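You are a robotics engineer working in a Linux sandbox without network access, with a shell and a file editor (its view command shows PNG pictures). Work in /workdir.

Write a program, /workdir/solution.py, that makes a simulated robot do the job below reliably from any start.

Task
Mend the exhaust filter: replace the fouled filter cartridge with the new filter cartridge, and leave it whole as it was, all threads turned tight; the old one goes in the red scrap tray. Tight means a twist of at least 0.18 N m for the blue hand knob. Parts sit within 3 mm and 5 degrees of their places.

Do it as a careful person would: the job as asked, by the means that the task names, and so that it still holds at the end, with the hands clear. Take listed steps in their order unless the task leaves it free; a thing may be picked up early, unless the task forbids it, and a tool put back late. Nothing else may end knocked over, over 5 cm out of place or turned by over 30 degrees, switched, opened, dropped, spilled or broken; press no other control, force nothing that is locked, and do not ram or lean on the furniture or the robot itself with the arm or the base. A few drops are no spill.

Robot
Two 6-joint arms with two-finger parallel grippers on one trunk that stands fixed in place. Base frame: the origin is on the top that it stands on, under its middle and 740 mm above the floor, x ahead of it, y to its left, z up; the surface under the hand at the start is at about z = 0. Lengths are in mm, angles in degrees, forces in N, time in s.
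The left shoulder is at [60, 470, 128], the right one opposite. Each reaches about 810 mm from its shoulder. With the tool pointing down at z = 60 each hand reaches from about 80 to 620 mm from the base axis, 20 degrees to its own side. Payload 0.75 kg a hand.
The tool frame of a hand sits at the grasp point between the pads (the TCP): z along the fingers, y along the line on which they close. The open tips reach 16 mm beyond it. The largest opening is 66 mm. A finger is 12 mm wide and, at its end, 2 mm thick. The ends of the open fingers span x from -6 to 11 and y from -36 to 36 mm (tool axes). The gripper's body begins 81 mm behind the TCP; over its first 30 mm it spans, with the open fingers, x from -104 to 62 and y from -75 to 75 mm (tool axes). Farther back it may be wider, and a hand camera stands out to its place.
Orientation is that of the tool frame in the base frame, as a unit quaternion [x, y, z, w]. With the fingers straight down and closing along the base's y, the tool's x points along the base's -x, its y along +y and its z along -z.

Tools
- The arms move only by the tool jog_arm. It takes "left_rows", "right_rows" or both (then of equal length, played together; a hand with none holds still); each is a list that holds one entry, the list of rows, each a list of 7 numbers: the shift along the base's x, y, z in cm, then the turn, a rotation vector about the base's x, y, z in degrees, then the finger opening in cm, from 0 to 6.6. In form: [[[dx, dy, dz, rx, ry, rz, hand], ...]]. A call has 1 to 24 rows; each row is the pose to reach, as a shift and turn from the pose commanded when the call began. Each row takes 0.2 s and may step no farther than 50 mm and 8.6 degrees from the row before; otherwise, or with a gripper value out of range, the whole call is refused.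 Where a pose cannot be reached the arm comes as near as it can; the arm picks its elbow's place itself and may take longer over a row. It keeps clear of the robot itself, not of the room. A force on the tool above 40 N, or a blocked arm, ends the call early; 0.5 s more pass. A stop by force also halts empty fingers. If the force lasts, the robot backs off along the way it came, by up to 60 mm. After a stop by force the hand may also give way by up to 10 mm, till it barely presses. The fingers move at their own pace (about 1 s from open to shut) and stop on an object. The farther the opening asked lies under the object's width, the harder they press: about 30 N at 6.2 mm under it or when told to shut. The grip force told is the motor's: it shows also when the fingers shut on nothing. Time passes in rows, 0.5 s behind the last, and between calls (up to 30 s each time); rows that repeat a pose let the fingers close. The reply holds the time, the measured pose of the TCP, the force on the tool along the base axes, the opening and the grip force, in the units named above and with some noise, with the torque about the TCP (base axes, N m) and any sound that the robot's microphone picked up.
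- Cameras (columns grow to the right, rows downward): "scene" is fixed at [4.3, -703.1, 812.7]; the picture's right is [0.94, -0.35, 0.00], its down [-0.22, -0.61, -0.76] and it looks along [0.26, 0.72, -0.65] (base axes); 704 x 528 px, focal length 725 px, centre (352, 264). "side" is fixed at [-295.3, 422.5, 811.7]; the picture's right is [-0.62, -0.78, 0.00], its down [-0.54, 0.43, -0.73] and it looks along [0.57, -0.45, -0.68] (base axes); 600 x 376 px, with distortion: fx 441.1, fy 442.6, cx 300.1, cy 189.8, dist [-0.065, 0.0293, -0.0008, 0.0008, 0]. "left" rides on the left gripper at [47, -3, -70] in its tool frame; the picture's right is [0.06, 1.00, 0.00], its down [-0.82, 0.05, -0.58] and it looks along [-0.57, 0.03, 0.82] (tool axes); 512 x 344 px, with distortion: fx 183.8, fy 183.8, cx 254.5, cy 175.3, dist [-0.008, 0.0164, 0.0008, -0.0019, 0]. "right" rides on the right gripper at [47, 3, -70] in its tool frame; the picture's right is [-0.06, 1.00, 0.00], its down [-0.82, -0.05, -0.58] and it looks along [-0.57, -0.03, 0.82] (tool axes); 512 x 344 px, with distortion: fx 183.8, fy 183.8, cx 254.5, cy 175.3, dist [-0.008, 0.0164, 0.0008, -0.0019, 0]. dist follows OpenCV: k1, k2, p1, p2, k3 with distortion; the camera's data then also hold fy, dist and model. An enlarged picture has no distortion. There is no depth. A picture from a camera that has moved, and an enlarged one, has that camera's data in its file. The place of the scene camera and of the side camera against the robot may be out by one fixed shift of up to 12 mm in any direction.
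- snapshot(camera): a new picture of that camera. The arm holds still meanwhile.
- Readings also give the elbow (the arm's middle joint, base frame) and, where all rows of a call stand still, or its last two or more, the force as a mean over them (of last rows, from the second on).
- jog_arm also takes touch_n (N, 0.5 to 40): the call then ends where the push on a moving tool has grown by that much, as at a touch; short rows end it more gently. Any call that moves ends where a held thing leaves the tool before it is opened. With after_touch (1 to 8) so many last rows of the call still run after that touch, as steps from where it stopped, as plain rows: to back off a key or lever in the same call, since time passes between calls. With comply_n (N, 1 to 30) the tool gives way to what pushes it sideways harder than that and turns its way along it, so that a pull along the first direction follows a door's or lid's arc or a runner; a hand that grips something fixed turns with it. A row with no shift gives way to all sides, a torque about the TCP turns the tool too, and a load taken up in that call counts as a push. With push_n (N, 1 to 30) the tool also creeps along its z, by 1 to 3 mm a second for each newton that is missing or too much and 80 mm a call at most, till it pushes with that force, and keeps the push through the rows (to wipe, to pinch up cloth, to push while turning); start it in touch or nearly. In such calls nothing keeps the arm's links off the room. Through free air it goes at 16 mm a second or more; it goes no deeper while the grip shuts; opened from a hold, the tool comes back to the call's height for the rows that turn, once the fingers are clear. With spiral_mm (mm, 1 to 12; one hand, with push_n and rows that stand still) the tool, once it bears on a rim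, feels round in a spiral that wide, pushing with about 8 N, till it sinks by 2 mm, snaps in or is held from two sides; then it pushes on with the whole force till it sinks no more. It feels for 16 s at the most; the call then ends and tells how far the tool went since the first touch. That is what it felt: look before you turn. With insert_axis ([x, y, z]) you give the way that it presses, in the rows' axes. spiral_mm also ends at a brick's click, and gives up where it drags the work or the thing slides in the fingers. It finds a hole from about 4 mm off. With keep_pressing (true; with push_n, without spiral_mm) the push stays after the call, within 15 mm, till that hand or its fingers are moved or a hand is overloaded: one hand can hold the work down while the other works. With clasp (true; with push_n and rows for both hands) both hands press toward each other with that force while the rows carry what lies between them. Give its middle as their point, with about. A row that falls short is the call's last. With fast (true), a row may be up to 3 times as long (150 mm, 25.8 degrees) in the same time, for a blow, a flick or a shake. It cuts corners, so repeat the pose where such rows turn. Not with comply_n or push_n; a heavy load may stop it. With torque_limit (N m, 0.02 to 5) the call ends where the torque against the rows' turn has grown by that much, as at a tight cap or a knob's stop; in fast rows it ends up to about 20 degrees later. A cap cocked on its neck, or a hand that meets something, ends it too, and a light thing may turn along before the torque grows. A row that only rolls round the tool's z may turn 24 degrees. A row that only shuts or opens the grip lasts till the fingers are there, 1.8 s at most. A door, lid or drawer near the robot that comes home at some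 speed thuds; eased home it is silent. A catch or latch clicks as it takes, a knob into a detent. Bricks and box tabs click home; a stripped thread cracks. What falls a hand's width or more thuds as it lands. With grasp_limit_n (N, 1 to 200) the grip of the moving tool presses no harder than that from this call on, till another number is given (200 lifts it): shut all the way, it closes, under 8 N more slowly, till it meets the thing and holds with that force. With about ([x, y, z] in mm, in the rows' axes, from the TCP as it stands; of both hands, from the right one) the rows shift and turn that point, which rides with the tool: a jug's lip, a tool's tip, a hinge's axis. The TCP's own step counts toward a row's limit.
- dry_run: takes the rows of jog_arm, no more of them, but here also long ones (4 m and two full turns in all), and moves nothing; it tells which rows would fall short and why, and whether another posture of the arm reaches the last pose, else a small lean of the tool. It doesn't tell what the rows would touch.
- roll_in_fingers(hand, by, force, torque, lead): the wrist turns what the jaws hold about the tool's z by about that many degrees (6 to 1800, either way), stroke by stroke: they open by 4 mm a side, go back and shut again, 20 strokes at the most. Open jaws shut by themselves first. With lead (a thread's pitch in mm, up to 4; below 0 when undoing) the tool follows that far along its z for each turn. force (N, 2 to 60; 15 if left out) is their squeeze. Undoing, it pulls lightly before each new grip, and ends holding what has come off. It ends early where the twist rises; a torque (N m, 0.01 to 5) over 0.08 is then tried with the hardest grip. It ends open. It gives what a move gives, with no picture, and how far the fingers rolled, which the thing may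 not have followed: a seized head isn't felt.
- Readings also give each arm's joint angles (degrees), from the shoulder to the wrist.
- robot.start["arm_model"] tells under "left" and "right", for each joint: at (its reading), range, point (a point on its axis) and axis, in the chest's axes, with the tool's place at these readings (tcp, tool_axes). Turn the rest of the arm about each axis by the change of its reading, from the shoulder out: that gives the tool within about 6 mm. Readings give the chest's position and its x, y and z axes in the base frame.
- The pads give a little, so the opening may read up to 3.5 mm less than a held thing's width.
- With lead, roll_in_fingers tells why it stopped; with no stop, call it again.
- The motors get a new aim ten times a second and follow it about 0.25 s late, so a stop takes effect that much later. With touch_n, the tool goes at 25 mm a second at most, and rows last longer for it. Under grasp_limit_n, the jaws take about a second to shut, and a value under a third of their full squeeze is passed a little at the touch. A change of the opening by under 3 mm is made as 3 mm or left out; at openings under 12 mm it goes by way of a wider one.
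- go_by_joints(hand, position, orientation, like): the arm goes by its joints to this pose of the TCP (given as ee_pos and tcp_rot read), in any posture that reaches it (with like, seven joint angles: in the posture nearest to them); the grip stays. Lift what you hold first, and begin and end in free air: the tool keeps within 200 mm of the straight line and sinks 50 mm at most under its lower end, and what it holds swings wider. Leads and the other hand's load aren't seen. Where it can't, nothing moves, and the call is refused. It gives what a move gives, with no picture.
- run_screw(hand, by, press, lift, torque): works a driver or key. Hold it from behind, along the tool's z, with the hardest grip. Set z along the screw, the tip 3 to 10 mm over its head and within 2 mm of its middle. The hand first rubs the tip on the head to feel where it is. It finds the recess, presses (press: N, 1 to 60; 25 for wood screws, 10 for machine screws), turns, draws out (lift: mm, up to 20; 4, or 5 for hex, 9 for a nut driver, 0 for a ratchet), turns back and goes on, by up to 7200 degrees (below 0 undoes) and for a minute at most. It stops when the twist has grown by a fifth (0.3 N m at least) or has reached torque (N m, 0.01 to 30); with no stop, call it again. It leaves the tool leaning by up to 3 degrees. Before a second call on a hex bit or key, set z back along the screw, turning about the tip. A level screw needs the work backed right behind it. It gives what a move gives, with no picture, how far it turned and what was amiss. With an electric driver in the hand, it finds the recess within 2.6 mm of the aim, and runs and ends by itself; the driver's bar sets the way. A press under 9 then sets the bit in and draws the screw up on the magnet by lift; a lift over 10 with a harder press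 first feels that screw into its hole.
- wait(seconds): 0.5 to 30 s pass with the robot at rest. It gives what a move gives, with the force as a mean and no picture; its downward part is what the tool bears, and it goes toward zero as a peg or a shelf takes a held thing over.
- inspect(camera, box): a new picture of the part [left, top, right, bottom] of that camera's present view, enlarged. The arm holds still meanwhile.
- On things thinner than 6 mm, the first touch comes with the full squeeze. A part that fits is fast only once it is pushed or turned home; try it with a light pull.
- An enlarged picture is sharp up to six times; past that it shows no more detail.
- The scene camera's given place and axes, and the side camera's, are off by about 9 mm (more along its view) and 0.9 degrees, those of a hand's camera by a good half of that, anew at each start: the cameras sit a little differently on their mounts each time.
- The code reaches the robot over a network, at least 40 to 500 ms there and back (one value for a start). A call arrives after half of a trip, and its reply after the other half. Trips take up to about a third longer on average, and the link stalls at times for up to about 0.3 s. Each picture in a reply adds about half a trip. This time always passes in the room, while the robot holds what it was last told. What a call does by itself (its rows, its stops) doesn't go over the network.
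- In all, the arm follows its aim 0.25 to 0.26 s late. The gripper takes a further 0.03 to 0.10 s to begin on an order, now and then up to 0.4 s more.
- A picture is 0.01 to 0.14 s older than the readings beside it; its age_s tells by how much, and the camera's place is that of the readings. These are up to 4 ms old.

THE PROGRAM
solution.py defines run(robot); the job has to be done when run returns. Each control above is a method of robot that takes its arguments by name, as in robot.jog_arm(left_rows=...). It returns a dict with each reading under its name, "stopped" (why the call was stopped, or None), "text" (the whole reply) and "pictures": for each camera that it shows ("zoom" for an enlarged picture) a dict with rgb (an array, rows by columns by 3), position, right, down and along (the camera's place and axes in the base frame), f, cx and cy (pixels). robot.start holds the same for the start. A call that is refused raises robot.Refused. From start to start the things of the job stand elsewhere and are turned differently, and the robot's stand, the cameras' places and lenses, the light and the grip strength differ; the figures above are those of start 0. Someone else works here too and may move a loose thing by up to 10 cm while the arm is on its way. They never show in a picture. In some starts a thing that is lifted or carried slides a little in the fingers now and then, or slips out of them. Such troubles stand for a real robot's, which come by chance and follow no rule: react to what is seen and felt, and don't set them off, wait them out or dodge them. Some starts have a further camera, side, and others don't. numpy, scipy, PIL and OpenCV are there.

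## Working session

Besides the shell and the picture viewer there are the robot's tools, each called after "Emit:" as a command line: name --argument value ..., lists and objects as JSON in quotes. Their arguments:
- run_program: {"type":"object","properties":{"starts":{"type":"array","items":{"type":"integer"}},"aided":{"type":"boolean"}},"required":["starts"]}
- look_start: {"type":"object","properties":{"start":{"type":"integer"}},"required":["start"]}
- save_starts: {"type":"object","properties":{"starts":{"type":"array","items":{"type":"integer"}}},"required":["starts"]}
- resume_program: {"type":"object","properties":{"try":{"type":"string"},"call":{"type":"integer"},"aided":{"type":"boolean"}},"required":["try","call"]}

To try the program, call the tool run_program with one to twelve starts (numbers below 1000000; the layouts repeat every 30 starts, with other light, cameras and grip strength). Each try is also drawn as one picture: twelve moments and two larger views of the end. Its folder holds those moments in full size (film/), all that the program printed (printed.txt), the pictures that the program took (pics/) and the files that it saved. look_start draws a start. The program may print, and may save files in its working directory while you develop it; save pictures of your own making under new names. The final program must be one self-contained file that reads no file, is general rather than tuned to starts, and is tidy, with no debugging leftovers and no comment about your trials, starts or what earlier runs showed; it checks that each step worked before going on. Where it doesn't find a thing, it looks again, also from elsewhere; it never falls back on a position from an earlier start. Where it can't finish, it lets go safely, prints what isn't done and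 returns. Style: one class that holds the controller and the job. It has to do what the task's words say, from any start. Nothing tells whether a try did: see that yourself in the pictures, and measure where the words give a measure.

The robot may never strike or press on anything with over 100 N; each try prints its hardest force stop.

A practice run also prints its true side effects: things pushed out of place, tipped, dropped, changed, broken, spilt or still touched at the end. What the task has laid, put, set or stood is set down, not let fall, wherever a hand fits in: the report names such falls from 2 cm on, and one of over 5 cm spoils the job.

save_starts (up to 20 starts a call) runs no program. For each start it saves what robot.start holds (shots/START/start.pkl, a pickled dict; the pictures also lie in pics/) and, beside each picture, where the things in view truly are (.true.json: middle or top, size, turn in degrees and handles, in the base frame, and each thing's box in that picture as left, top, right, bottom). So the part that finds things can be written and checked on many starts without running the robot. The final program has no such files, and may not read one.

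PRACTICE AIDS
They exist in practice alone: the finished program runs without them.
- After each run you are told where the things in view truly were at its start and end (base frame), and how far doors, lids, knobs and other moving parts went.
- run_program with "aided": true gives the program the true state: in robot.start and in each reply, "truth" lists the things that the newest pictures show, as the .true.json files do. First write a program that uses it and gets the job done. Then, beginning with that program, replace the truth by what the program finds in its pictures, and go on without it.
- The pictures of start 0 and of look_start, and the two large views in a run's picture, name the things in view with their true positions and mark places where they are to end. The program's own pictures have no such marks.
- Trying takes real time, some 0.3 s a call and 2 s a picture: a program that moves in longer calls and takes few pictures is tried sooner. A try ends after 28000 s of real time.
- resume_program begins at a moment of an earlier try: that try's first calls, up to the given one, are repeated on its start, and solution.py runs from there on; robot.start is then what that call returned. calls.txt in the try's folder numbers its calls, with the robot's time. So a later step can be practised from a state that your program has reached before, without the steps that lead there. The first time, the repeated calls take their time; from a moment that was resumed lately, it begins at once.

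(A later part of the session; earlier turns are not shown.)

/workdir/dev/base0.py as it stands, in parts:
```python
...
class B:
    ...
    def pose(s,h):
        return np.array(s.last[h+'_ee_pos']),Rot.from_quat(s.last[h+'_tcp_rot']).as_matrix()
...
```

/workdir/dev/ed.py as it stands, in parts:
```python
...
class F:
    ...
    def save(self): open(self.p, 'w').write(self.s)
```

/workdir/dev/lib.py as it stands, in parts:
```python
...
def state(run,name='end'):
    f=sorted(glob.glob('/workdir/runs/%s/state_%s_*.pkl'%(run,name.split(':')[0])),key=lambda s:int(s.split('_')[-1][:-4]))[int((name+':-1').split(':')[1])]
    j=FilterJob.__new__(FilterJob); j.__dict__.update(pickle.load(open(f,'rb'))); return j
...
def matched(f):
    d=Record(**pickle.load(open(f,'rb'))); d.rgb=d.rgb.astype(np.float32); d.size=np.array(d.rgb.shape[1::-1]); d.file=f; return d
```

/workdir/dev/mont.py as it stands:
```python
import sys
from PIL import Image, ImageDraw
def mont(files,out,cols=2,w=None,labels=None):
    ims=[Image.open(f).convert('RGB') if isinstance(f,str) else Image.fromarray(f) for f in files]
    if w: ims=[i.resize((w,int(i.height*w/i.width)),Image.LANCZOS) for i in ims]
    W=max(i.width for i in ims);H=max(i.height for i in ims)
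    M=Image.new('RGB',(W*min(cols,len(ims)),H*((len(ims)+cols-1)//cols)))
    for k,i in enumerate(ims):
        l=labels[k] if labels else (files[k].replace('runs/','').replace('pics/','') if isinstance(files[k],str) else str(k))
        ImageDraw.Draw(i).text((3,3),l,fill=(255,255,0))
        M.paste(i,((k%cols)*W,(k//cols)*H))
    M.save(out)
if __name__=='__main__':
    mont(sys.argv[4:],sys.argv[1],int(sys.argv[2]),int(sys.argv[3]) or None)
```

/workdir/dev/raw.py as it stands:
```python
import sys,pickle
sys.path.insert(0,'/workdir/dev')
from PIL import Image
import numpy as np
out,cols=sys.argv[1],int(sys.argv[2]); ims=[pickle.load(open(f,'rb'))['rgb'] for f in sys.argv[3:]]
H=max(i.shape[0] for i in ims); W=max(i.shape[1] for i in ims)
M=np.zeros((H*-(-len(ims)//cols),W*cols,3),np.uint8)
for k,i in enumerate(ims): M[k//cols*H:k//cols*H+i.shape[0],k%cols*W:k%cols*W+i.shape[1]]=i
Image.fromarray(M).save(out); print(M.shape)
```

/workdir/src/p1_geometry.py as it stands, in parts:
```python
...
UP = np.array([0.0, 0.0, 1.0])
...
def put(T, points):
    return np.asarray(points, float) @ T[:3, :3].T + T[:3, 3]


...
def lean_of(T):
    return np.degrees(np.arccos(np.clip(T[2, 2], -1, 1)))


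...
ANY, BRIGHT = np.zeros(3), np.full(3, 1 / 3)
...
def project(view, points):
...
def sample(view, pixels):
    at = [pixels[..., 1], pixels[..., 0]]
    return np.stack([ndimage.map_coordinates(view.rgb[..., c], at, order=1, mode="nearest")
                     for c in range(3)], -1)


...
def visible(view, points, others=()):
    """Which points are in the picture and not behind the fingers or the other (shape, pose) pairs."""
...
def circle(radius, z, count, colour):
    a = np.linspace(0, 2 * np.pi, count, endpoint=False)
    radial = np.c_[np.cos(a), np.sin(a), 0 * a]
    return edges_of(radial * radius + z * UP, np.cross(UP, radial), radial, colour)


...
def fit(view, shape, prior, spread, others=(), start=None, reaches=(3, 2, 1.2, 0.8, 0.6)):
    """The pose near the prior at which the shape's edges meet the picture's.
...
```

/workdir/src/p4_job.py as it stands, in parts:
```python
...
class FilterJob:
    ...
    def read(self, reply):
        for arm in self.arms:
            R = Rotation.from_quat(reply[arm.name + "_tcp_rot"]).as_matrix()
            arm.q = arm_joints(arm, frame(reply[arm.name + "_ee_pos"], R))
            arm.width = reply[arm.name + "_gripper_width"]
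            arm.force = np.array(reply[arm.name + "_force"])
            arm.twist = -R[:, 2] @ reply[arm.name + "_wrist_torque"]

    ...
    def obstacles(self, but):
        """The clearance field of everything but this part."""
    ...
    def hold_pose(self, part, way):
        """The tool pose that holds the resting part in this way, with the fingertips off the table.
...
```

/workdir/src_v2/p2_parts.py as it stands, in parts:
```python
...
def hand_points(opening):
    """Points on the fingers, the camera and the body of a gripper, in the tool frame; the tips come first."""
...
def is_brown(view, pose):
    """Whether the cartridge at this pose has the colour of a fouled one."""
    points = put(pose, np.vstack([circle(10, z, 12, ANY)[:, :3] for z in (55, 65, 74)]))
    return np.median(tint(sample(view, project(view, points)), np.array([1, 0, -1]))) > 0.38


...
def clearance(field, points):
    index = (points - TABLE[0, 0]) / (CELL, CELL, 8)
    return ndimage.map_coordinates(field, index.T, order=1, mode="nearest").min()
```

```bash
cd /workdir; cat src/d1.py src/r1.py src/r3.py src/r4.py; cat dev/lib.py dev/ed.py; cat L
```

```text
import pickle, time
from PIL import Image
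np.set_printoptions(precision=2, suppress=True, linewidth=170)


def overlay(v, fits, s=1):
    im = cv2.resize(np.clip(v.rgb + (v.clear[..., None] == 0) * np.array([0, 15, 30]), 0, 255).astype(np.uint8), None, fx=s, fy=s, interpolation=cv2.INTER_CUBIC)
    for f in fits:
        for p, g in zip((f[0] + .5) * s, f[1]):
            cv2.circle(im, (int(p[0]), int(p[1])), 0 if s == 1 else 1, (0, 255, 0) if g else (255, 0, 0), -1)
    return im


class Counter:
    def __init__(self, robot, n=0): self.robot, self.n, self.start, self.Refused = robot, n, robot.start, robot.Refused

    def __getattr__(self, name):
        def call(**k):
            self.n += 1
            return getattr(self.robot, name)(**k)
        return call


LOG = open('log.txt', 'w', buffering=1)
def log(*a): print(*a, file=LOG)


_match = match
JOB = []
def match(view, shape, priors, span, spread, others=()):
    r = _match(view, shape, priors, span, spread, others)
    self, prior = JOB[0], priors[len(priors) // 2]
    name = [n for n in ('KNOB', 'BASE', 'DOME', 'CARTRIDGE') if globals()[n] is shape][0]
    if hasattr(r, 'points'):
        view.fits.append((project(view, put(r.pose, r.points)), r.good))
    Image.fromarray(overlay(view, view.fits[-2:])).save('o%03d.jpg' % view.number, quality=92)
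    if self.verbose:
        log('  v%d %s sup %.2f sh %.2f d %s at %s lean %.1f' % (view.number, name, r.support, r.shown, change_to(prior, r.pose, shape.middle)[:3].round(1), r.pose[:3, 3].round(1), lean_of(r.pose)))
        pickle.dump(dict(rgb=view.rgb.astype(np.uint8), f=view.f, centre=view.centre, dist=view.dist, pose=view.pose, clear=view.clear, name=name, priors=priors, others=others, held=view.held, base=self.base, fit=r.pose, spread=spread, span=span), open('m%03d.pkl' % view.number, 'wb'))
    return r


class Dev(FilterJob):
    def __init__(self, robot):
        super().__init__(robot); JOB.append(self)

    def turn_knob(self, arm, angle, *a, **k):
        r = super().turn_knob(arm, angle, *a, **k)
        if abs(angle) < 100: log('  turn %.0f q %.0f twist %.2f z %.2f' % (angle, arm.q[5], arm.twist, self.knob.pose[2, 3]))
        return r

    def find_tray(self, *a):
        super().find_tray(*a); log('  tray', self.tray[:2, 3], round(yaw_of(self.tray)))

    def recover(self, part):
        import sys; log('RECOVER', repr(sys.exception()), self.robot.n); 'dropped' in repr(sys.exception()) or print('>', sys.exception())
        self.dump('recover'); super().recover(part)

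    count = 0
    t = 0

    def read(self, reply):
        super().read(reply)
        self.t = reply['t']; self.reply = reply
        if reply['stopped']: log('   STOP %.0f:' % self.t, reply['stopped'][:140])
        for line in reply['text'].split('\n'):
            if 'sound' in line.lower() or 'heard' in line.lower(): log('   SOUND %.0f' % self.t, line[:160])

    def look(self, arm, points=None):
        v = super().look(arm, points)
        self.count += 1; v.number = self.count; v.fits = []
        v.held = arm.held.name if arm.held else None
        if points is None and self.verbose: pickle.dump(dict(rgb=v.rgb.astype(np.uint8), f=v.f, centre=v.centre, dist=v.dist, pose=v.pose, clear=v.clear), open('s%03d.pkl' % v.number, 'wb'))
        return v

    verbose = False

    def find_filter(self, views):
        if not super().find_filter(views): return False
        for a in self.arms: log(a.name, a.offsets, change_to(a.nominal_mount, a.mount))
        log('base', self.base[:2, 3], 'sightings', len(self.sightings))
        self.verbose = True
        for v in views: pickle.dump(dict(rgb=v.rgb.astype(np.uint8), f=v.f, centre=v.centre, dist=v.dist, pose=self.camera_of(v), clear=v.clear), open('s%03d.pkl' % v.number, 'wb'))
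        return True

    def settle(self, arm, goal, point=(0, 0, 0), *a, **k):
        n = self.robot.n
        ok = super().settle(arm, goal, point, *a, **k)
        log('  settle', ok, self.robot.n - n, change_to(goal, self.tool(arm), point)[:5].round(1), 'z %.0f' % goal[2, 3])
        return ok

    def press(self, arm, goal, depth, *a, **k):
        r = super().press(arm, goal, depth, *a, **k)
        log('  press %.0f short %.1f' % (depth, r), change_to(goal, self.tool(arm))[:3], 'F', arm.force, 'foot', self.pose_of(arm.held)[:3, 3] if arm.held else '')
        return r

    def plan_pick(self, part, place):
        t = time.process_time()
        way = super().plan_pick(part, place)
        if way is None: return None
        arm, yaw, tilt = way.arm, way.yaw, way.tilt
        log('  plan', part.name, arm.name, way.along, put(part.pose, part.shape.middle), 'lean %.0f tilt %.0f yaw %.0f cpu %.1f' % (lean_of(part.pose), tilt, yaw, time.process_time() - t))
        return way

    def locate(self, part, *a):
        t = time.process_time()
        log('LOCATE', part.name, self.robot.n)
        super().locate(part, *a)
        log('  located', put(part.pose, part.shape.middle), 'lean %.0f heading %.0f low %.1f cpu %.1f' % (lean_of(part.pose), heading_of(part.pose), lowest(part.shape, part.pose), time.process_time() - t))

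    def set_down(self, arm, place):
        T = place @ inv(arm.grip)
        log('  set_down', place[:3, 3], 'lean %.0f tool tilt %.0f' % (lean_of(place), 180 - lean_of(T)))
        return super().set_down(arm, place)

    def set_fingers(self, arm, opening, *a):
        super().set_fingers(arm, opening, *a)
        if opening == 0: log('  width %.1f' % arm.width)

    def dump(self, name):
        robot, self.robot = self.robot, None
        sightings, self.sightings = self.sightings, []
        pickle.dump({k: v for k, v in self.__dict__.items() if k != 'clutter_field'}, open('state_%s_%d.pkl' % (name, robot.n), 'wb'))
        self.robot, self.sightings = robot, sightings


def traced(name):
    def method(self, *a, **k):
        log('%s  call %d t %.0f' % (name.upper(), self.robot.n, self.t), *[x.name for x in a if hasattr(x, 'name')])
        self.dump(name)
        return getattr(FilterJob, name)(self, *a, **k)
    setattr(Dev, name, method)


for _name in ('unscrew', 'shove', 'pick', 'set_aside', 'scrap', 'thread', 'screw', 'tighten'):
    if hasattr(FilterJob, _name): traced(_name)


def run(robot):
    j = Dev(Counter(robot))
    try:
        j.work()
    except Exception as e:
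        import traceback; traceback.print_exc(file=LOG); print('FAILED', repr(e))
    j.dump('end')


class Dropper(Dev):
    def __init__(self, robot):
        super().__init__(robot)
        self.rng = np.random.default_rng(int(abs(robot.start['left_ee_pos'][0] * 1000)))
        self.dropped = set()

    def lift(self, arm):
        super().lift(arm)
        part = arm.held
        key = (part.name, self.on_rod(part.pose))
        if key in self.dropped or key in DROP_NOT: return
        self.dropped.add(key)
        r = self.rng
        if True:
            place = self.free_place(arm, part)
            h = r.uniform(35, 70)
            T = raised(place, h) @ inv(arm.grip)
            self.travel(arm, T)
            self.slide(arm, nudged(T, np.r_[0, 0, 0, 0, r.uniform(18, 32), 0]))
        log('DROP', part.name, self.pose_of(part)[:3, 3])
        part.pose, arm.held = self.pose_of(part), None
        self.set_fingers(arm, OPEN)
        raise LookupError('dropped ' + part.name)


DROP_NOT = [('dome', True), ('knob', True)]


def run(robot):
    j = Dropper(Counter(robot))
    try:
        j.work()
    except Exception as e:
        import traceback; traceback.print_exc(file=LOG); print('FAILED', repr(e))
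    j.dump('end')


class Dropper(Dev):
    def __init__(self, robot):
        super().__init__(robot)
        self.rng = np.random.default_rng(int(abs(robot.start['left_ee_pos'][0] * 1000)))
        self.dropped = set()

    shoved = set()

    def plan_pick(self, part, place):
        if (part.name, part is self.old) in self.dropped and part.name not in self.shoved and not stands(part.pose):
            self.shoved.add(part.name)
            return None
        return super().plan_pick(part, place)

    def plan_shove(self, part):
        arm, path = super().plan_shove(part)
        log('  shove', arm.name, path[0][:3, 3], path[-1][:3, 3], 'tilt %.0f' % (180 - lean_of(path[0])))
        return arm, path

    def lift(self, arm):
        super().lift(arm)
        part = arm.held
        key = (part.name, self.on_rod(part.pose))
        if key in self.dropped or key in DROP_NOT: return
        self.dropped.add(key)
        r = self.rng
        if True:
            place = self.free_place(arm, part)
            h = r.uniform(35, 70)
            T = raised(place, h) @ inv(arm.grip)
            self.travel(arm, T)
            self.slide(arm, nudged(T, np.r_[0, 0, 0, 0, r.uniform(18, 32), 0]))
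        log('DROP', part.name, self.pose_of(part)[:3, 3])
        part.pose, arm.held = self.pose_of(part), None
        self.set_fingers(arm, OPEN)
        raise LookupError('dropped ' + part.name)


DROP_NOT = [('dome', True), ('knob', True)]


def run(robot):
    j = Dropper(Counter(robot))
    try:
        j.work()
    except Exception as e:
        import traceback; traceback.print_exc(file=LOG); print('FAILED', repr(e))
    j.dump('end')
import json,pickle,glob,sys,time
from PIL import Image
sys.path.insert(0,'/workdir/dev')
from mont import mont
for f in ('p1_geometry','p2_parts'): exec(open('/workdir/src/%s.py'%f).read())
np.set_printoptions(precision=2,suppress=True,linewidth=170)
def load(f):
    c=json.load(open(f.replace('.png','.json'))); c['rgb']=np.array(Image.open(f).convert('RGB')); return view_of(c)
def show(v,fits=(),s=2,gain=1,pts=()):
    im=cv2.resize(np.clip(v.rgb*gain+(v.clear[...,None]==0)*np.array([0,25,50]),0,255).astype(np.uint8),None,fx=s,fy=s,interpolation=cv2.INTER_CUBIC)
    for f in fits:
        if not hasattr(f,'points'): continue
        for p,g in zip((project(v,put(f.pose,f.points))+.5)*s,f.good): cv2.circle(im,(int(p[0]),int(p[1])),1,(0,255,0) if g else (255,0,0),-1)
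    for P in pts:
        for p in (project(v,P)+.5)*s: cv2.circle(im,(int(p[0]),int(p[1])),1,(255,0,255),-1)
    return im
def nominal(h):
    s=1 if h=='left' else -1
    A=np.array([[.06*s,1,0],[-.82,.05*s,-.58],[-.57,.03*s,.82]]).T
    return frame([47,-3*s,-70],Rotation.from_matrix(A).as_matrix())
exec(open('/workdir/src/p4_job.py').read())
def state(run,name='end'):
    f=sorted(glob.glob('/workdir/runs/%s/state_%s_*.pkl'%(run,name.split(':')[0])),key=lambda s:int(s.split('_')[-1][:-4]))[int((name+':-1').split(':')[1])]
    j=FilterJob.__new__(FilterJob); j.__dict__.update(pickle.load(open(f,'rb'))); return j
def mapim(j,s=1.7):
    im=np.zeros((*j.clutter.shape,3),np.uint8); im[...,1]=j.bare*110; im[...,0]=(j.clutter>0)*120; im[...,2]=j.clutter*0.9
    for p in j.parts:
        if p.pose is not None: im[distances_from(p.pose[:3,3])<p.shape.body[:,1].max()]=255
    return cv2.resize(im[::-1,::-1],None,fx=s,fy=s,interpolation=cv2.INTER_NEAREST)
def matched(f):
    d=Record(**pickle.load(open(f,'rb'))); d.rgb=d.rgb.astype(np.float32); d.size=np.array(d.rgb.shape[1::-1]); d.file=f; return d
def sub(s, old, new):
    assert s.count(old) == 1, (s.count(old), old)
    return s.replace(old, new)
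def between(s, a, b, new):
    i = s.index(a); j = s.index(b, i) if b else len(s)
    return s[:i] + new + s[j:]
class F:
    def __init__(self, name): self.p = '/workdir/src/' + name; self.s = open(self.p).read()
    def sub(self, a, b): self.s = sub(self.s, a, b); return self
    def between(self, a, b, c): self.s = between(self.s, a, b, c); return self
    def save(self): open(self.p, 'w').write(self.s)
#!/bin/bash
cut -c1-160 /workdir/runs/$1/log.txt | grep -v '^    [a-z~ ]\|^  File'
```

```bash
cd /workdir; ./L 028_start48 | grep -v '^  v\|settle\|press\|STOP' | sed -n 1,110p; ls runs/028_start48/state* | head -40
```

```text
left [ 0.7  -0.8  -0.11 -1.77  1.38 -2.16] [-1.81 -3.48  3.31 -0.36  0.38  0.13]
right [ 0.22 -0.92  1.22  0.86 -1.19  2.04] [-2.39 -0.14  6.55  0.22 -0.42 -0.07]
base [283.12 -20.89] sightings 20
  tray [304. 266.] 90
LOCATE new cartridge 33
  located [ 286.8  -157.58   35.32] lean 0 heading 161 low -1.8 cpu 13.8
UNSCREW  call 38 t 112
  width 34.2
  width 34.2
  width 33.4
  width 34.2
  width 34.6
  width 34.6
  width 34.2
SET_ASIDE  call 88 t 222 right
  set_down [ 148. -100.    0.] lean 0 tool tilt 2
PICK  call 101 t 249 dome
  plan dome right 64 [283.12 -20.89  92.  ] lean 0 tilt 0 yaw 0 cpu 0.6
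  width 47.5
SET_ASIDE  call 112 t 269 right
  set_down [152.   4.   0.] lean 0 tool tilt 10
   SOUND 273 heard: thud
RECOVER LookupError('the dome has slipped') 113
LOCATE dome 114
  located [268.72  -3.85  23.67] lean 92 heading -90 low -1.8 cpu 26.5
PICK  call 121 t 285 fouled cartridge
  plan fouled cartridge left 60 [283.12 -20.89  83.  ] lean 0 tilt 16 yaw -30 cpu 0.8
  width 30.0
DROP fouled cartridge [128.73  83.13  68.71]
RECOVER LookupError('dropped fouled cartridge') 136
LOCATE fouled cartridge 136
  located [78.48 80.98 16.08] lean 91 heading -174 low -1.2 cpu 5.8
PICK  call 141 t 347 fouled cartridge
SHOVE  call 141 t 347 fouled cartridge
  shove left [120.64  45.6   22.  ] [75.44 83.53 22.  ] tilt 20
RECOVER LookupError('the fouled cartridge had to be pushed') 151
LOCATE fouled cartridge 151
  located [ 38.67 104.11  11.47] lean 92 heading -160 low -6.3 cpu 22.0
PICK  call 158 t 388 fouled cartridge
  plan fouled cartridge left 19.0 [ 38.67 104.11  11.47] lean 92 tilt -42 yaw 180 cpu 0.7
  width 29.6
   SOUND 443 heard: thud
RECOVER LookupError('the fouled cartridge has slipped') 172
LOCATE fouled cartridge 173
  located [ 40.29 154.75  14.68] lean 89 heading -32 low -2.3 cpu 53.0
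PICK  call 190 t 504 fouled cartridge
  plan fouled cartridge left 55 [ 40.29 154.75  14.68] lean 89 tilt -36 yaw 0 cpu 1.4
  width 29.6
SET_ASIDE  call 202 t 536 left
  set_down [148.  88.   0.] lean 0 tool tilt 54
RECOVER LookupError('the fouled cartridge is not where it was') 213
LOCATE fouled cartridge 213
  located [146.37  88.07  32.94] lean 2 heading -151 low -4.6 cpu 25.1
PICK  call 220 t 564 fouled cartridge
  plan fouled cartridge left 60 [146.37  88.07  32.94] lean 2 tilt 0 yaw 0 cpu 0.6
  width 30.0
SCRAP  call 231 t 610 left
  tray [302. 268.] 90
  set_down [302. 268.   4.] lean 0 tool tilt 1
  tray [304. 268.] 90
PICK  call 246 t 636 new cartridge
  plan new cartridge right 60 [ 286.8  -157.58   35.32] lean 0 tilt 0 yaw 0 cpu 0.6
  width 30.8
DROP new cartridge [111.31  -7.17  71.53]
RECOVER LookupError('dropped new cartridge') 262
LOCATE new cartridge 262
  located [168.8  -60.02  15.48] lean 88 heading 8 low -2.0 cpu 4.1
PICK  call 266 t 676 new cartridge
SHOVE  call 266 t 676 new cartridge
  shove right [210.57 -95.06  22.  ] [165.37 -57.14  22.  ] tilt 0
RECOVER LookupError('the new cartridge had to be pushed') 273
LOCATE new cartridge 273
  located [156.58 -32.68  15.88] lean 86 heading 28 low -3.4 cpu 25.9
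PICK  call 280 t 705 new cartridge
  plan new cartridge right 55 [156.58 -32.68  15.88] lean 86 tilt 0 yaw 180 cpu 1.0
  width 27.7
SET_ASIDE  call 297 t 767 right
  set_down [107.    -7.78  16.6 ] lean 90 tool tilt 1
PICK  call 309 t 789 new cartridge
  plan new cartridge left 19.0 [142.88 -19.4   17.34] lean 90 tilt -6 yaw 0 cpu 1.3
  width 29.3
SET_ASIDE  call 325 t 826 left
  set_down [115.   -16.25  16.6 ] lean 90 tool tilt 8
PICK  call 337 t 852 new cartridge
  plan new cartridge right 55 [152.62 -13.46  16.47] lean 90 tilt -18 yaw 0 cpu 1.7
  width 0.0
RECOVER LookupError('the new cartridge is not between the fingers') 354
LOCATE new cartridge 354
  located [152.98 -15.48  12.96] lean 92 heading 180 low -4.9 cpu 5.3
PICK  call 358 t 897 new cartridge
  plan new cartridge right 19.0 [152.98 -15.48  12.96] lean 92 tilt -18 yaw 180 cpu 1.6
  width 0.0
RECOVER LookupError('the new cartridge is not between the fingers') 372
LOCATE new cartridge 372
  located [152.72 -15.35  13.07] lean 92 heading 179 low -4.8 cpu 4.7
PICK  call 376 t 933 new cartridge
  plan new cartridge left 19.0 [152.72 -15.35  13.07] lean 92 tilt -18 yaw 180 cpu 1.4
  width 0.0
RECOVER LookupError('the new cartridge is not between the fingers') 391
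LOCATE new cartridge 391
  located [152.8  -15.59  13.74] lean 92 heading 179 low -3.8 cpu 4.4
PICK  call 396 t 985 new cartridge
  plan new cartridge right 19.0 [152.8  -15.59  13.74] lean 92 tilt -18 yaw 180 cpu 1.4
  width 0.0
RECOVER LookupError('the new cartridge is not between the fingers') 410
LOCATE new cartridge 410
  located [152.7  -15.48  13.68] lean 92 heading 179 low -4.0 cpu 5.9
PICK  call 415 t 1020 new cartridge
  plan new cartridge left 19.0 [152.7  -15.48  13.68] lean 92 tilt -18 yaw 180 cpu 1.6
  width 0.0
runs/028_start48/state_end_645.pkl
runs/028_start48/state_pick_101.pkl
runs/028_start48/state_pick_121.pkl
runs/028_start48/state_pick_141.pkl
runs/028_start48/state_pick_158.pkl
runs/028_start48/state_pick_190.pkl
runs/028_start48/state_pick_220.pkl
runs/028_start48/state_pick_246.pkl
runs/028_start48/state_pick_266.pkl
runs/028_start48/state_pick_280.pkl
runs/028_start48/state_pick_309.pkl
runs/028_start48/state_pick_337.pkl
runs/028_start48/state_pick_358.pkl
runs/028_start48/state_pick_376.pkl
runs/028_start48/state_pick_396.pkl
runs/028_start48/state_pick_415.pkl
runs/028_start48/state_pick_435.pkl
runs/028_start48/state_pick_453.pkl
runs/028_start48/state_pick_473.pkl
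runs/028_start48/state_pick_491.pkl
runs/028_start48/state_pick_511.pkl
runs/028_start48/state_pick_529.pkl
runs/028_start48/state_pick_549.pkl
runs/028_start48/state_pick_567.pkl
runs/028_start48/state_pick_587.pkl
runs/028_start48/state_pick_605.pkl
runs/028_start48/state_pick_626.pkl
runs/028_start48/state_recover_113.pkl
runs/028_start48/state_recover_136.pkl
runs/028_start48/state_recover_151.pkl
runs/028_start48/state_recover_172.pkl
runs/028_start48/state_recover_213.pkl
runs/028_start48/state_recover_262.pkl
runs/028_start48/state_recover_273.pkl
runs/028_start48/state_recover_354.pkl
runs/028_start48/state_recover_372.pkl
runs/028_start48/state_recover_391.pkl
runs/028_start48/state_recover_410.pkl
runs/028_start48/state_recover_430.pkl
runs/028_start48/state_recover_449.pkl
```

```bash
cd /workdir; python3 dev/raw.py v/a.png 4 runs/028_start73/m069.pkl runs/028_start73/m070.pkl runs/028_start73/m074.pkl runs/025_start16/m062.pkl; cat dev/ends.py
```

```text
(346, 2048, 3)
exec(open('/workdir/dev/lib.py').read())
ims=[]
for f in sys.argv[1:]:
    d=matched(f); pose=d.fit; eye=put(inv(pose),d.pose[:3,3])
    a0=np.arctan2(eye[1],eye[0])
    a,z=np.meshgrid(a0+np.radians(np.arange(-50,50,1.)),np.arange(80,-6,-.2))
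    P=np.stack([16.55*np.cos(a),16.55*np.sin(a),z],-1).reshape(-1,3)
    im=sample(d,project(d,put(pose,P))).reshape(*a.shape,3).astype(np.uint8)
    for zz in (0,9,65,74): im[int(round((80-zz)/.2)),:14]=(255,0,0)
    x,y=np.meshgrid(np.arange(-17,17,.34),np.arange(-17,17,.34))
    zf=74 if eye[2]>37 else 0
    face=sample(d,project(d,put(pose,np.stack([x,y,0*x+zf],-1)))).astype(np.uint8)
    cv2.circle(face,(50,50),int(7.5/.34),(255,0,0),1)
    print(f,eye.round(), 'cos %.2f'%((abs(eye[2]-37)-37)/norm(eye-zf*UP)))
    ims.append(np.vstack([im,face[:100,:100]]))
Image.fromarray(cv2.resize(np.hstack(ims),None,fx=1.4,fy=1.4)).save('v/a.png')
```

View /workdir/v/a.png

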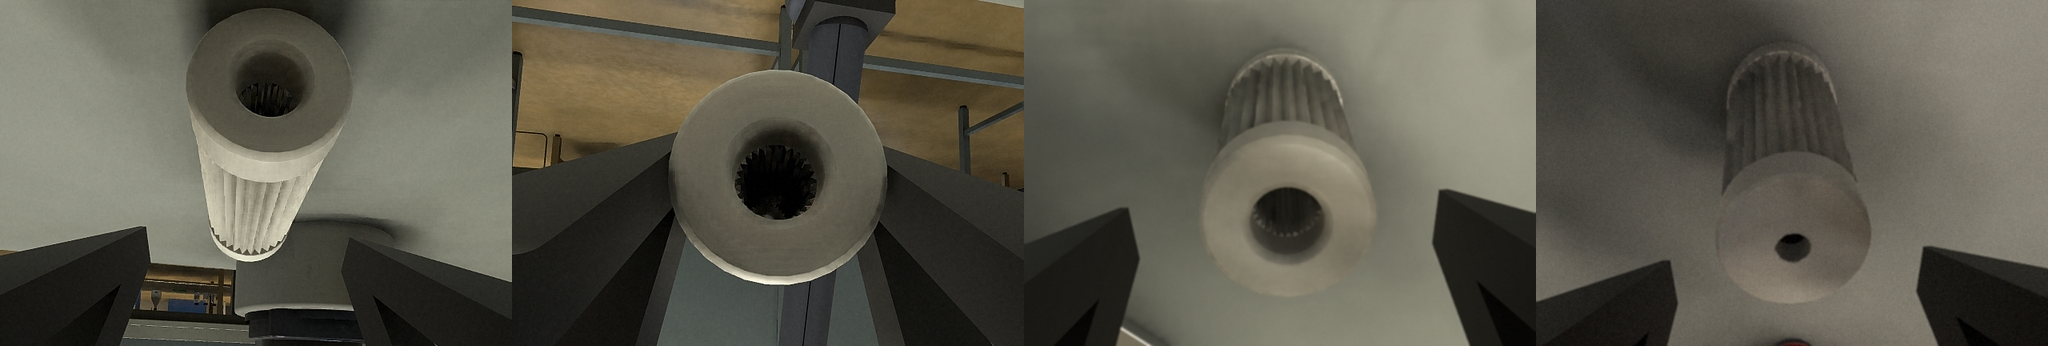

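```bash
cd /workdir; cat > dev/k1.py <<'E'
exec(open('/workdir/dev/lib.py').read())
def ratio(view,pose):
    eye=put(inv(pose),view.pose[:3,3]); z=74*(eye[2]>37)
    c=(abs(eye[2]-37)-37)/norm(eye-z*UP)
    r=[]
    for radii in ((5.2,6.2),(10,12.5)):
        P=put(pose,np.vstack([circle(a,z,24,ANY)[:,:3] for a in radii]))
        r.append(sample(view,project(view,P)).mean(-1))
    return z,c,np.median(r[0])/np.median(r[1]),np.percentile(r[0],30)/np.percentile(r[1],30),visible(view,P).mean()
rows=[]
for f in sorted(glob.glob('/workdir/runs/02[4-8]_*/m*.pkl')):
    d=matched(f)
    if d.name!='CARTRIDGE' or (d.held and 'cartridge' in d.held) or d.span>10: continue
    z,c,r,r2,vis=ratio(d,d.fit)
    rows.append((f[14:],is_brown(d,d.fit),round(lean_of(d.fit)),z,round(c,2),round(float(r),2),round(float(r2),2),round(vis,2),d.fit[2,3].round()))
for r in rows:
    if r[4]>0.15 and (r[5]<0.93 or r[2]>10): print(*r)
a=np.array([r[5:7] for r in rows if r[2]<=10 and r[5]>=0.93]); print(len(a),a.min(0),a.max(0))
E
python3 dev/k1.py
cat > dev/k2.py <<'E'
exec(open('/workdir/dev/lib.py').read())
j=state('028_start48','pick:11'); part=j.new
way=Record(arm=j.arms[1],along=19.,tilt=-18,yaw=180)
T=j.hold_pose(part,way); print(T[:3,3],T[:3,:3])
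for z in (52,100,147): print('rod',z,put(inv(T),put(j.base,z*UP)))
for p in j.parts: print(p.name,put(inv(T),put(p.pose,p.shape.middle)))
print(clearance(j.obstacles(part),put(T,hand_points(part.gape))))
E
python3 dev/k2.py
```

```text
025_start16/m025.pkl True 2 74 0.86 0.87 0.88 1.0 46.0
025_start16/m026.pkl True 0 74 0.75 0.9 0.92 1.0 46.0
025_start16/m043.pkl False 1 74 0.92 0.9 0.97 1.0 1.0
025_start47/m025.pkl True 2 74 0.89 0.91 0.92 1.0 46.0
025_start47/m026.pkl True 0 74 0.77 0.91 0.91 1.0 47.0
025_start47/m035.pkl True 90 74 0.61 0.53 0.11 0.27 16.0
025_start47/m036.pkl True 90 74 0.75 0.31 0.16 1.0 17.0
025_start47/m039.pkl True 4 74 0.99 0.16 0.05 1.0 -3.0
025_start47/m040.pkl True 1 74 0.95 0.31 0.16 1.0 -1.0
025_start47/m041.pkl True 2 74 0.91 0.33 0.26 1.0 -1.0
025_start47/m045.pkl True 2 74 0.96 0.3 0.18 1.0 3.0
025_start48/m030.pkl True 90 74 0.61 1.0 0.99 0.21 14.0
025_start48/m031.pkl True 89 74 0.76 1.01 1.15 1.0 13.0
025_start5/m025.pkl True 1 74 0.76 0.84 1.02 1.0 45.0
025_start5/m039.pkl True 91 74 0.2 0.98 0.94 1.0 17.0
025_start5/m040.pkl True 92 74 0.22 0.75 0.62 1.0 16.0
025_start5/m043.pkl True 92 74 0.17 0.81 0.74 1.0 16.0
025_start5/m048.pkl True 1 74 0.4 0.47 0.35 1.0 -1.0
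025_start5/m051.pkl True 1 74 0.94 0.29 0.19 1.0 -0.0
025_start5/m052.pkl True 1 74 0.91 0.25 0.27 1.0 -1.0
025_start5/m056.pkl True 1 74 0.95 0.28 0.17 1.0 4.0
025_start5/m068.pkl False 110 0 0.25 0.99 1.03 1.0 41.0
025_start5/m069.pkl False 110 0 0.2 0.99 1.02 1.0 41.0
025_start5/m084.pkl False 90 74 0.46 1.01 1.08 1.0 17.0
025_start5/m085.pkl False 90 74 0.6 1.03 1.08 1.0 17.0
026_start49/m026.pkl True 0 74 0.85 0.83 0.91 1.0 47.0
026_start51/m026.pkl True 0 74 0.84 0.91 0.93 1.0 47.0
026_start51/m032.pkl False 2 74 0.84 0.87 0.87 1.0 1.0
026_start52/m028.pkl True 1 74 0.78 0.85 0.91 1.0 46.0
026_start52/m029.pkl True 0 74 0.63 0.92 0.98 1.0 46.0
026_start53/m025.pkl True 0 74 0.83 0.84 0.82 1.0 46.0
026_start53/m026.pkl True 0 74 0.7 0.88 0.89 1.0 46.0
026_start54/m025.pkl True 0 74 0.86 0.85 0.86 1.0 47.0
026_start54/m026.pkl True 0 74 0.75 0.86 0.87 1.0 47.0
026_start55/m026.pkl True 1 74 0.89 0.91 0.9 1.0 46.0
026_start56/m025.pkl True 0 74 0.9 0.89 0.86 1.0 46.0
026_start56/m026.pkl True 0 74 0.84 0.9 0.89 1.0 46.0
026_start57/m025.pkl True 1 74 0.76 0.81 0.94 1.0 46.0
026_start58/m025.pkl True 0 74 0.96 0.91 0.9 1.0 46.0
026_start58/m026.pkl True 0 74 0.93 0.92 0.97 1.0 46.0
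026_start59/m026.pkl True 0 74 0.82 0.79 0.93 1.0 47.0
026_start59/m033.pkl False 2 74 0.79 0.88 0.91 1.0 -1.0
027_start61/m026.pkl True 0 74 0.82 0.88 0.94 1.0 46.0
027_start62/m025.pkl True 1 74 0.81 0.84 0.99 1.0 46.0
027_start63/m029.pkl True 0 74 0.8 0.87 0.93 1.0 47.0
027_start65/m025.pkl True 1 74 0.77 0.82 1.06 1.0 46.0
027_start66/m025.pkl True 0 74 0.87 0.89 0.92 1.0 47.0
027_start66/m026.pkl True 0 74 0.76 0.87 0.86 1.0 47.0
027_start67/m025.pkl True 0 74 0.87 0.87 0.89 1.0 47.0
027_start67/m026.pkl True 2 74 0.8 0.9 0.86 1.0 46.0
027_start68/m026.pkl True 0 74 0.84 0.83 0.94 1.0 47.0
027_start69/m026.pkl False 1 74 0.81 0.92 0.94 1.0 47.0
027_start69/m032.pkl False 2 74 0.84 0.88 0.9 1.0 1.0
027_start70/m025.pkl True 0 74 0.85 0.88 0.85 1.0 47.0
027_start70/m026.pkl True 0 74 0.75 0.91 0.82 1.0 47.0
027_start71/m025.pkl True 0 74 0.92 0.88 0.88 1.0 46.0
027_start71/m026.pkl True 0 74 0.87 0.83 0.85 1.0 47.0
027_start72/m025.pkl True 0 74 0.9 0.83 0.87 1.0 46.0
027_start72/m026.pkl True 0 74 0.81 0.86 0.81 1.0 46.0
028_start47/m025.pkl True 2 74 0.88 0.88 0.93 1.0 46.0
028_start47/m026.pkl True 0 74 0.78 0.9 0.9 1.0 46.0
028_start47/m032.pkl True 89 0 0.6 1.0 1.0 0.31 14.0
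028_start47/m033.pkl True 92 0 0.79 1.03 1.11 1.0 16.0
028_start47/m037.pkl True 91 0 0.49 1.0 1.08 1.0 15.0
028_start47/m038.pkl True 91 0 0.6 0.99 1.07 1.0 16.0
028_start47/m060.pkl False 0 74 0.37 0.46 0.27 1.0 3.0
028_start47/m063.pkl False 2 74 0.84 0.44 0.36 1.0 -1.0
028_start47/m064.pkl False 2 74 0.73 0.44 0.4 1.0 -1.0
028_start47/m071.pkl False 2 74 0.97 0.36 0.3 1.0 57.0
028_start47/m072.pkl False 2 74 0.95 0.36 0.32 1.0 57.0
028_start47/m073.pkl False 0 74 0.9 0.4 0.41 1.0 58.0
028_start47/m077.pkl False 90 0 0.39 0.99 1.01 1.0 18.0
028_start47/m078.pkl False 89 0 0.42 1.01 1.02 1.0 18.0
028_start47/m081.pkl False 90 74 0.36 0.99 1.04 1.0 18.0
028_start47/m086.pkl False 0 74 0.4 0.45 0.28 1.0 3.0
028_start47/m089.pkl False 0 74 0.81 0.45 0.38 1.0 -0.0
028_start47/m090.pkl False 0 74 0.69 0.46 0.42 1.0 0.0
028_start48/m028.pkl True 0 74 0.86 0.92 0.97 1.0 46.0
028_start48/m081.pkl False 90 74 0.19 1.0 1.08 1.0 17.0
028_start48/m082.pkl False 90 74 0.21 1.09 1.09 1.0 17.0
028_start48/m085.pkl False 90 74 0.18 0.9 0.97 1.0 17.0
028_start5/m025.pkl True 1 74 0.79 0.84 0.91 1.0 45.0
028_start5/m041.pkl True 89 0 0.49 0.51 0.38 1.0 16.0
028_start5/m042.pkl True 90 0 0.59 0.5 0.32 1.0 17.0
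028_start5/m045.pkl True 1 74 0.97 0.21 0.1 1.0 -2.0
028_start5/m046.pkl True 2 74 0.94 0.27 0.21 1.0 -0.0
028_start5/m047.pkl True 1 74 0.91 0.28 0.29 1.0 -0.0
028_start5/m051.pkl True 1 74 0.95 0.25 0.17 1.0 4.0
028_start5/m061.pkl False 90 0 0.54 0.76 0.61 1.0 16.0
028_start5/m062.pkl False 90 0 0.67 0.58 0.52 1.0 16.0
028_start5/m065.pkl False 0 74 0.98 0.38 0.15 1.0 -2.0
028_start5/m066.pkl False 2 74 0.94 0.39 0.41 1.0 -0.0
028_start5/m067.pkl False 1 74 0.91 0.38 0.58 1.0 0.0
028_start5/m099.pkl False 1 74 0.92 0.39 0.24 1.0 -0.0
028_start73/m026.pkl True 0 74 0.86 0.86 0.9 1.0 47.0
028_start73/m033.pkl True 89 0 0.17 0.93 0.9 1.0 17.0
028_start73/m038.pkl True 90 0 0.39 0.97 0.99 0.79 17.0
028_start73/m039.pkl True 90 0 0.54 0.99 1.04 1.0 18.0
028_start73/m042.pkl True 90 74 0.41 0.98 0.98 0.83 16.0
028_start73/m047.pkl True 0 74 0.64 0.33 0.24 1.0 -2.0
028_start73/m053.pkl True 1 74 0.96 0.27 0.18 1.0 -1.0
028_start73/m054.pkl True 1 74 0.93 0.22 0.25 1.0 -1.0
028_start73/m058.pkl True 1 74 0.96 0.25 0.14 1.0 3.0
028_start73/m060.pkl False 1 74 0.9 0.92 0.96 1.0 -0.0
028_start73/m068.pkl False 91 74 0.55 0.9 0.79 0.0 16.0
028_start73/m069.pkl False 90 74 0.73 0.42 0.3 1.0 16.0
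028_start73/m072.pkl False 1 74 0.99 0.18 0.11 1.0 -1.0
028_start73/m073.pkl False 1 74 0.94 0.34 0.18 1.0 1.0
028_start73/m074.pkl False 1 74 0.9 0.35 0.26 1.0 1.0
028_start73/m106.pkl False 1 74 0.95 0.3 0.15 1.0 1.0
134 [0.93 0.91] [1.12 1.43]
[171.99 -15.63  20.07] [[-0.95  0.01 -0.31]
 [ 0.01  1.    0.  ]
 [ 0.31  0.   -0.95]]
rod 52 [-95.86  -4.41 -64.72]
rod 100 [ -81.03   -4.41 -110.37]
rod 147 [ -66.51   -4.41 -155.07]
knob [ 17.22 -85.64  14.49]
dome [-90.8   12.52 -33.28]
fouled cartridge [-112.77  285.37  -59.2 ]
new cartridge [15.88  0.   12.63]
8.742620301665399
```

```bash
cd /workdir; ./L 028_start48 | sed -n '/LOCATE dome 114/,/located/p'; ./L 028_start48 | sed -n '/LOCATE fouled cartridge 173/,/located/p' | tail -40;  ./L 028_start48 | sed -n '/SET_ASIDE  call 202/,/located/p'
```

```text
LOCATE dome 114
  v24 DOME sup 0.12 sh 1.00 d [-0.8  1.1 -0.1] at [137.3 -65.5  -0.1] lean 0.0
  v24 DOME sup 0.19 sh 1.00 d [-12.6  24.4   0.3] at [109.4 -85.3  25. ] lean 90.6
  v24 DOME sup 0.23 sh 1.00 d [-10.7  25.7  -0.1] at [144.    1.9  25.8] lean 92.1
  v24 DOME sup 0.11 sh 1.00 d [-6.9  1.6 -0.1] at [131.1 -65.   91.9] lean 179.9
  v25 DOME sup 0.26 sh 1.00 d [-1.8  0.4  1.4] at [115.1  27.5   1.4] lean 0.1
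  v25 DOME sup 0.40 sh 1.00 d [18.3  1.9  2.8] at [180.   18.5  27.3] lean 90.4
  v25 DOME sup 0.47 sh 1.00 d [22.5 -1.7 -0.6] at [97.1 43.3 25.1] lean 91.9
  v25 DOME sup 0.33 sh 1.00 d [-2.2  9.6  0.6] at [114.7  36.8  92.6] lean 180.0
  v26 DOME sup 0.30 sh 1.00 d [ 15.9 -12.7  -0.3] at [152.4  16.   -0.3] lean 0.4
  v26 DOME sup 0.42 sh 1.00 d [ 1.7 -1.2 -1.3] at [182.2  14.6  23. ] lean 90.1
  v26 DOME sup 0.52 sh 1.00 d [ 3.1  6.6 -0.6] at [95.6 48.9 20.8] lean 86.6
  v26 DOME sup 0.35 sh 1.00 d [14.  -3.9 -0.1] at [150.9  25.1  91.9] lean 179.2
  v27 DOME sup 0.41 sh 0.68 d [16.2 -9.9 -0.4] at [268.1 -13.8  -0.4] lean 0.2
  v27 DOME sup 0.61 sh 0.78 d [16.8 -0.  -0.1] at [268.1 -49.8  25.6] lean 91.9
  v27 DOME sup 0.71 sh 0.74 d [16.9 -0.1 -0.5] at [268.5  42.1  25.3] lean 92.0
  v27 DOME sup 0.52 sh 0.79 d [ 11.4 -10.8  -2.7] at [263.  -14.7  89.3] lean 179.7
  located [268.72  -3.85  23.67] lean 92 heading -90 low -1.8 cpu 26.5
LOCATE fouled cartridge 173
  v42 CARTRIDGE sup 0.33 sh 0.79 d [ 2.1 -1.2 -0.3] at [ 66.9 137.9  -0.3] lean 0.9
  v42 CARTRIDGE sup 0.74 sh 0.47 d [-19.1  11.   -0.4] at [ 77.7 130.7  14.2] lean 86.8
  v42 CARTRIDGE sup 0.76 sh 0.34 d [-21.  -12.7  -0. ] at [ 62.7 158.1  20.9] lean 96.7
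  v43 CARTRIDGE sup 0.20 sh 1.00 d [ 2.5  1.4 -0.5] at [145.9 -69.7  -0.5] lean 0.2
  v43 CARTRIDGE sup 0.37 sh 1.00 d [-14.9  34.4  -1. ] at [146.6 -69.1  17.5] lean 93.0
  v43 CARTRIDGE sup 0.39 sh 1.00 d [-14.8  34.4  -1.1] at [110.8  -4.5  13.5] lean 87.0
  v44 CARTRIDGE sup 0.23 sh 1.00 d [-6.  -2.1 -0.3] at [158.8   6.5  -0.3] lean 0.2
  v44 CARTRIDGE sup 0.30 sh 1.00 d [-0.4 -0.6 -0.3] at [131.5  -8.6  18.2] lean 92.9
  v44 CARTRIDGE sup 0.41 sh 1.00 d [-1.1  0.8 -0.4] at [196.6  26.5  14.5] lean 87.4
  v45 CARTRIDGE sup 0.21 sh 1.00 d [-8.8 17.9 -0.3] at [119.3 -17.4  -0.3] lean 0.9
  v45 CARTRIDGE sup 0.36 sh 1.00 d [-0.9 25.1 -1.2] at [ 95.  -27.3  14.6] lean 88.8
  v45 CARTRIDGE sup 0.40 sh 1.00 d [-9.4 21.1 -0. ] at [151.8   3.6  16.4] lean 89.7
  v47 CARTRIDGE sup 0.19 sh 1.00 d [-1.  -1.1 -1.2] at [147.7 -73.   -1.2] lean 0.1
  v47 CARTRIDGE sup 0.31 sh 1.00 d [-22.5  36.7   2.4] at [144.2 -67.7  18.7] lean 89.5
  v47 CARTRIDGE sup 0.39 sh 1.00 d [-19.8  38.1   1.7] at [111.9  -1.   18.6] lean 90.5
  v48 CARTRIDGE sup 0.30 sh 1.00 d [ 9.8  4.1 -0.1] at [129.3  -1.1  -0.1] lean 1.4
  v48 CARTRIDGE sup 0.41 sh 1.00 d [ 7.6 -4.8 -0.4] at [ 93.9 -28.2  16.8] lean 91.0
  v48 CARTRIDGE sup 0.39 sh 1.00 d [ 7.4 -4.5 -0.3] at [158.5   7.9  15.6] lean 89.0
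  v49 CARTRIDGE sup 0.36 sh 1.00 d [-2.5  3.3  0.7] at [162.6  16.2   0.7] lean 1.0
  v49 CARTRIDGE sup 0.41 sh 1.00 d [-1.2 -4.1 -3.1] at [131.4  -7.9  11.8] lean 87.4
  v49 CARTRIDGE sup 0.42 sh 1.00 d [-0.3 -6.2 -3.4] at [195.3  28.4  13.7] lean 90.8
  v50 CARTRIDGE sup 0.00 sh 0.00 d [0. 0. 0.] at [62.1 90.9  0. ] lean 0.0
  v50 CARTRIDGE sup 0.18 sh 0.84 d [ 34.9 -31.   -0. ] at [114.5  27.3  16.6] lean 90.1
  v50 CARTRIDGE sup 0.62 sh 0.18 d [-10.6  30.1   0.1] at [ 71.1 152.3  18. ] lean 92.1
  v52 CARTRIDGE sup 0.49 sh 0.82 d [ 6.  -2.3 -1.5] at [111.   -0.2  -1.4] lean 1.5
  v52 CARTRIDGE sup 0.37 sh 0.86 d [27.1 -5.9 -0.4] at [ 97.4 -17.9  17.4] lean 91.8
  v52 CARTRIDGE sup 0.46 sh 0.54 d [ 26.1 -17.2  -0.1] at [111.9  15.8  16.1] lean 89.4
  v53 CARTRIDGE sup 0.28 sh 1.00 d [-1.3 -3.3 -0.2] at [ 14.7 145.6  -0.2] lean 0.4
  v53 CARTRIDGE sup 0.81 sh 1.00 d [24.6  5.9 -2. ] at [ 71.7 135.2  15.2] lean 90.9
  v53 CARTRIDGE sup 0.82 sh 1.00 d [24.5  5.8 -1.9] at [  8.8 174.2  14.2] lean 89.3
  located [ 40.29 154.75  14.68] lean 89 heading -32 low -2.3 cpu 53.0
SET_ASIDE  call 202 t 536 left
  set_down [148.  88.   0.] lean 0 tool tilt 54
  v57 CARTRIDGE sup 0.71 sh 1.00 d [ 1.   0.  -0.5] at [147.5  88.4  48.6] lean 0.3
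  settle True 1 [-1.2  0.8 -1.2  0.4  0.4] z 101
  press -10 short 2.6 [1.07 1.39 7.44] F [-1.   0.3  1.2] foot [149.08  89.62   7.43]
  press 2 short 3.1 [ 1.19 -2.    1.11] F [-0.5  4.9 10.2] foot [149.91  85.96   1.15]
  press 6 short 6.9 [ 1.38 -3.45  0.88] F [ 0.8  1.  15.4] foot [150.32  84.16   0.95]
  v58 CARTRIDGE sup 0.96 sh 0.36 d [-0.2  0.7 -0.3] at [150.   84.7  -0.3] lean 0.1
RECOVER LookupError('the fouled cartridge is not where it was') 213
LOCATE fouled cartridge 213
  v60 CARTRIDGE sup 0.83 sh 1.00 d [ 1.4  1.1 -4.1] at [147.4  88.7  -4. ] lean 1.9
  v60 CARTRIDGE sup 0.27 sh 1.00 d [15.6 -8.3  0.4] at [163.8  41.9  20.1] lean 94.9
  v60 CARTRIDGE sup 0.28 sh 1.00 d [10.4 -8.6  0.8] at [141.5 112.7  16.2] lean 88.1
  v61 CARTRIDGE sup 0.16 sh 1.00 d [-0.8 -2.4 -2. ] at [145.1 -70.9  -2. ] lean 0.1
  v61 CARTRIDGE sup 0.35 sh 1.00 d [-17.9  32.2  -2. ] at [145.3 -69.   16.2] lean 92.5
  v61 CARTRIDGE sup 0.37 sh 1.00 d [-18.   32.2  -1.8] at [110.7  -3.6  13.2] lean 87.5
  v62 CARTRIDGE sup 0.17 sh 0.40 d [-17.7  -6.8   0.2] at [271.5 218.8   0.2] lean 0.0
  v62 CARTRIDGE sup 0.42 sh 0.52 d [-21.6  -4.6   0.1] at [265.2 184.1  16.4] lean 89.6
  v62 CARTRIDGE sup 0.38 sh 0.75 d [44.  -9.2  0.5] at [370.1 217.6  15. ] lean 86.7
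  v63 CARTRIDGE sup 0.30 sh 1.00 d [ 2.   1.6 -0.9] at [168.   10.9  -0.9] lean 1.7
  v63 CARTRIDGE sup 0.32 sh 1.00 d [-1.8  1.  -0.4] at [130.7  -7.7  17. ] lean 91.2
  v63 CARTRIDGE sup 0.34 sh 1.00 d [-1.1  0.8 -0.9] at [196.9  26.6  14.1] lean 87.6
  located [146.37  88.07  32.94] lean 2 heading -151 low -4.6 cpu 25.1
```

```bash
cd /workdir; cat > dev/k3.py <<'E'
exec(open('/workdir/dev/lib.py').read())
ims=[]
for f in sys.argv[1:]:
    d=matched('/workdir/runs/'+f); ims.append(np.clip(d.rgb,0,255).astype(np.uint8))
    ims.append(np.array(Image.open('/workdir/runs/'+f.replace('/m','/o').replace('.pkl','.jpg'))))
Image.fromarray(np.vstack([np.hstack(ims[0::2]),np.hstack(ims[1::2])])).save('/workdir/v/a.png')
E
python3 dev/k3.py 028_start48/m025.pkl 028_start48/m026.pkl 028_start48/m027.pkl
```

```text
(no output)
```

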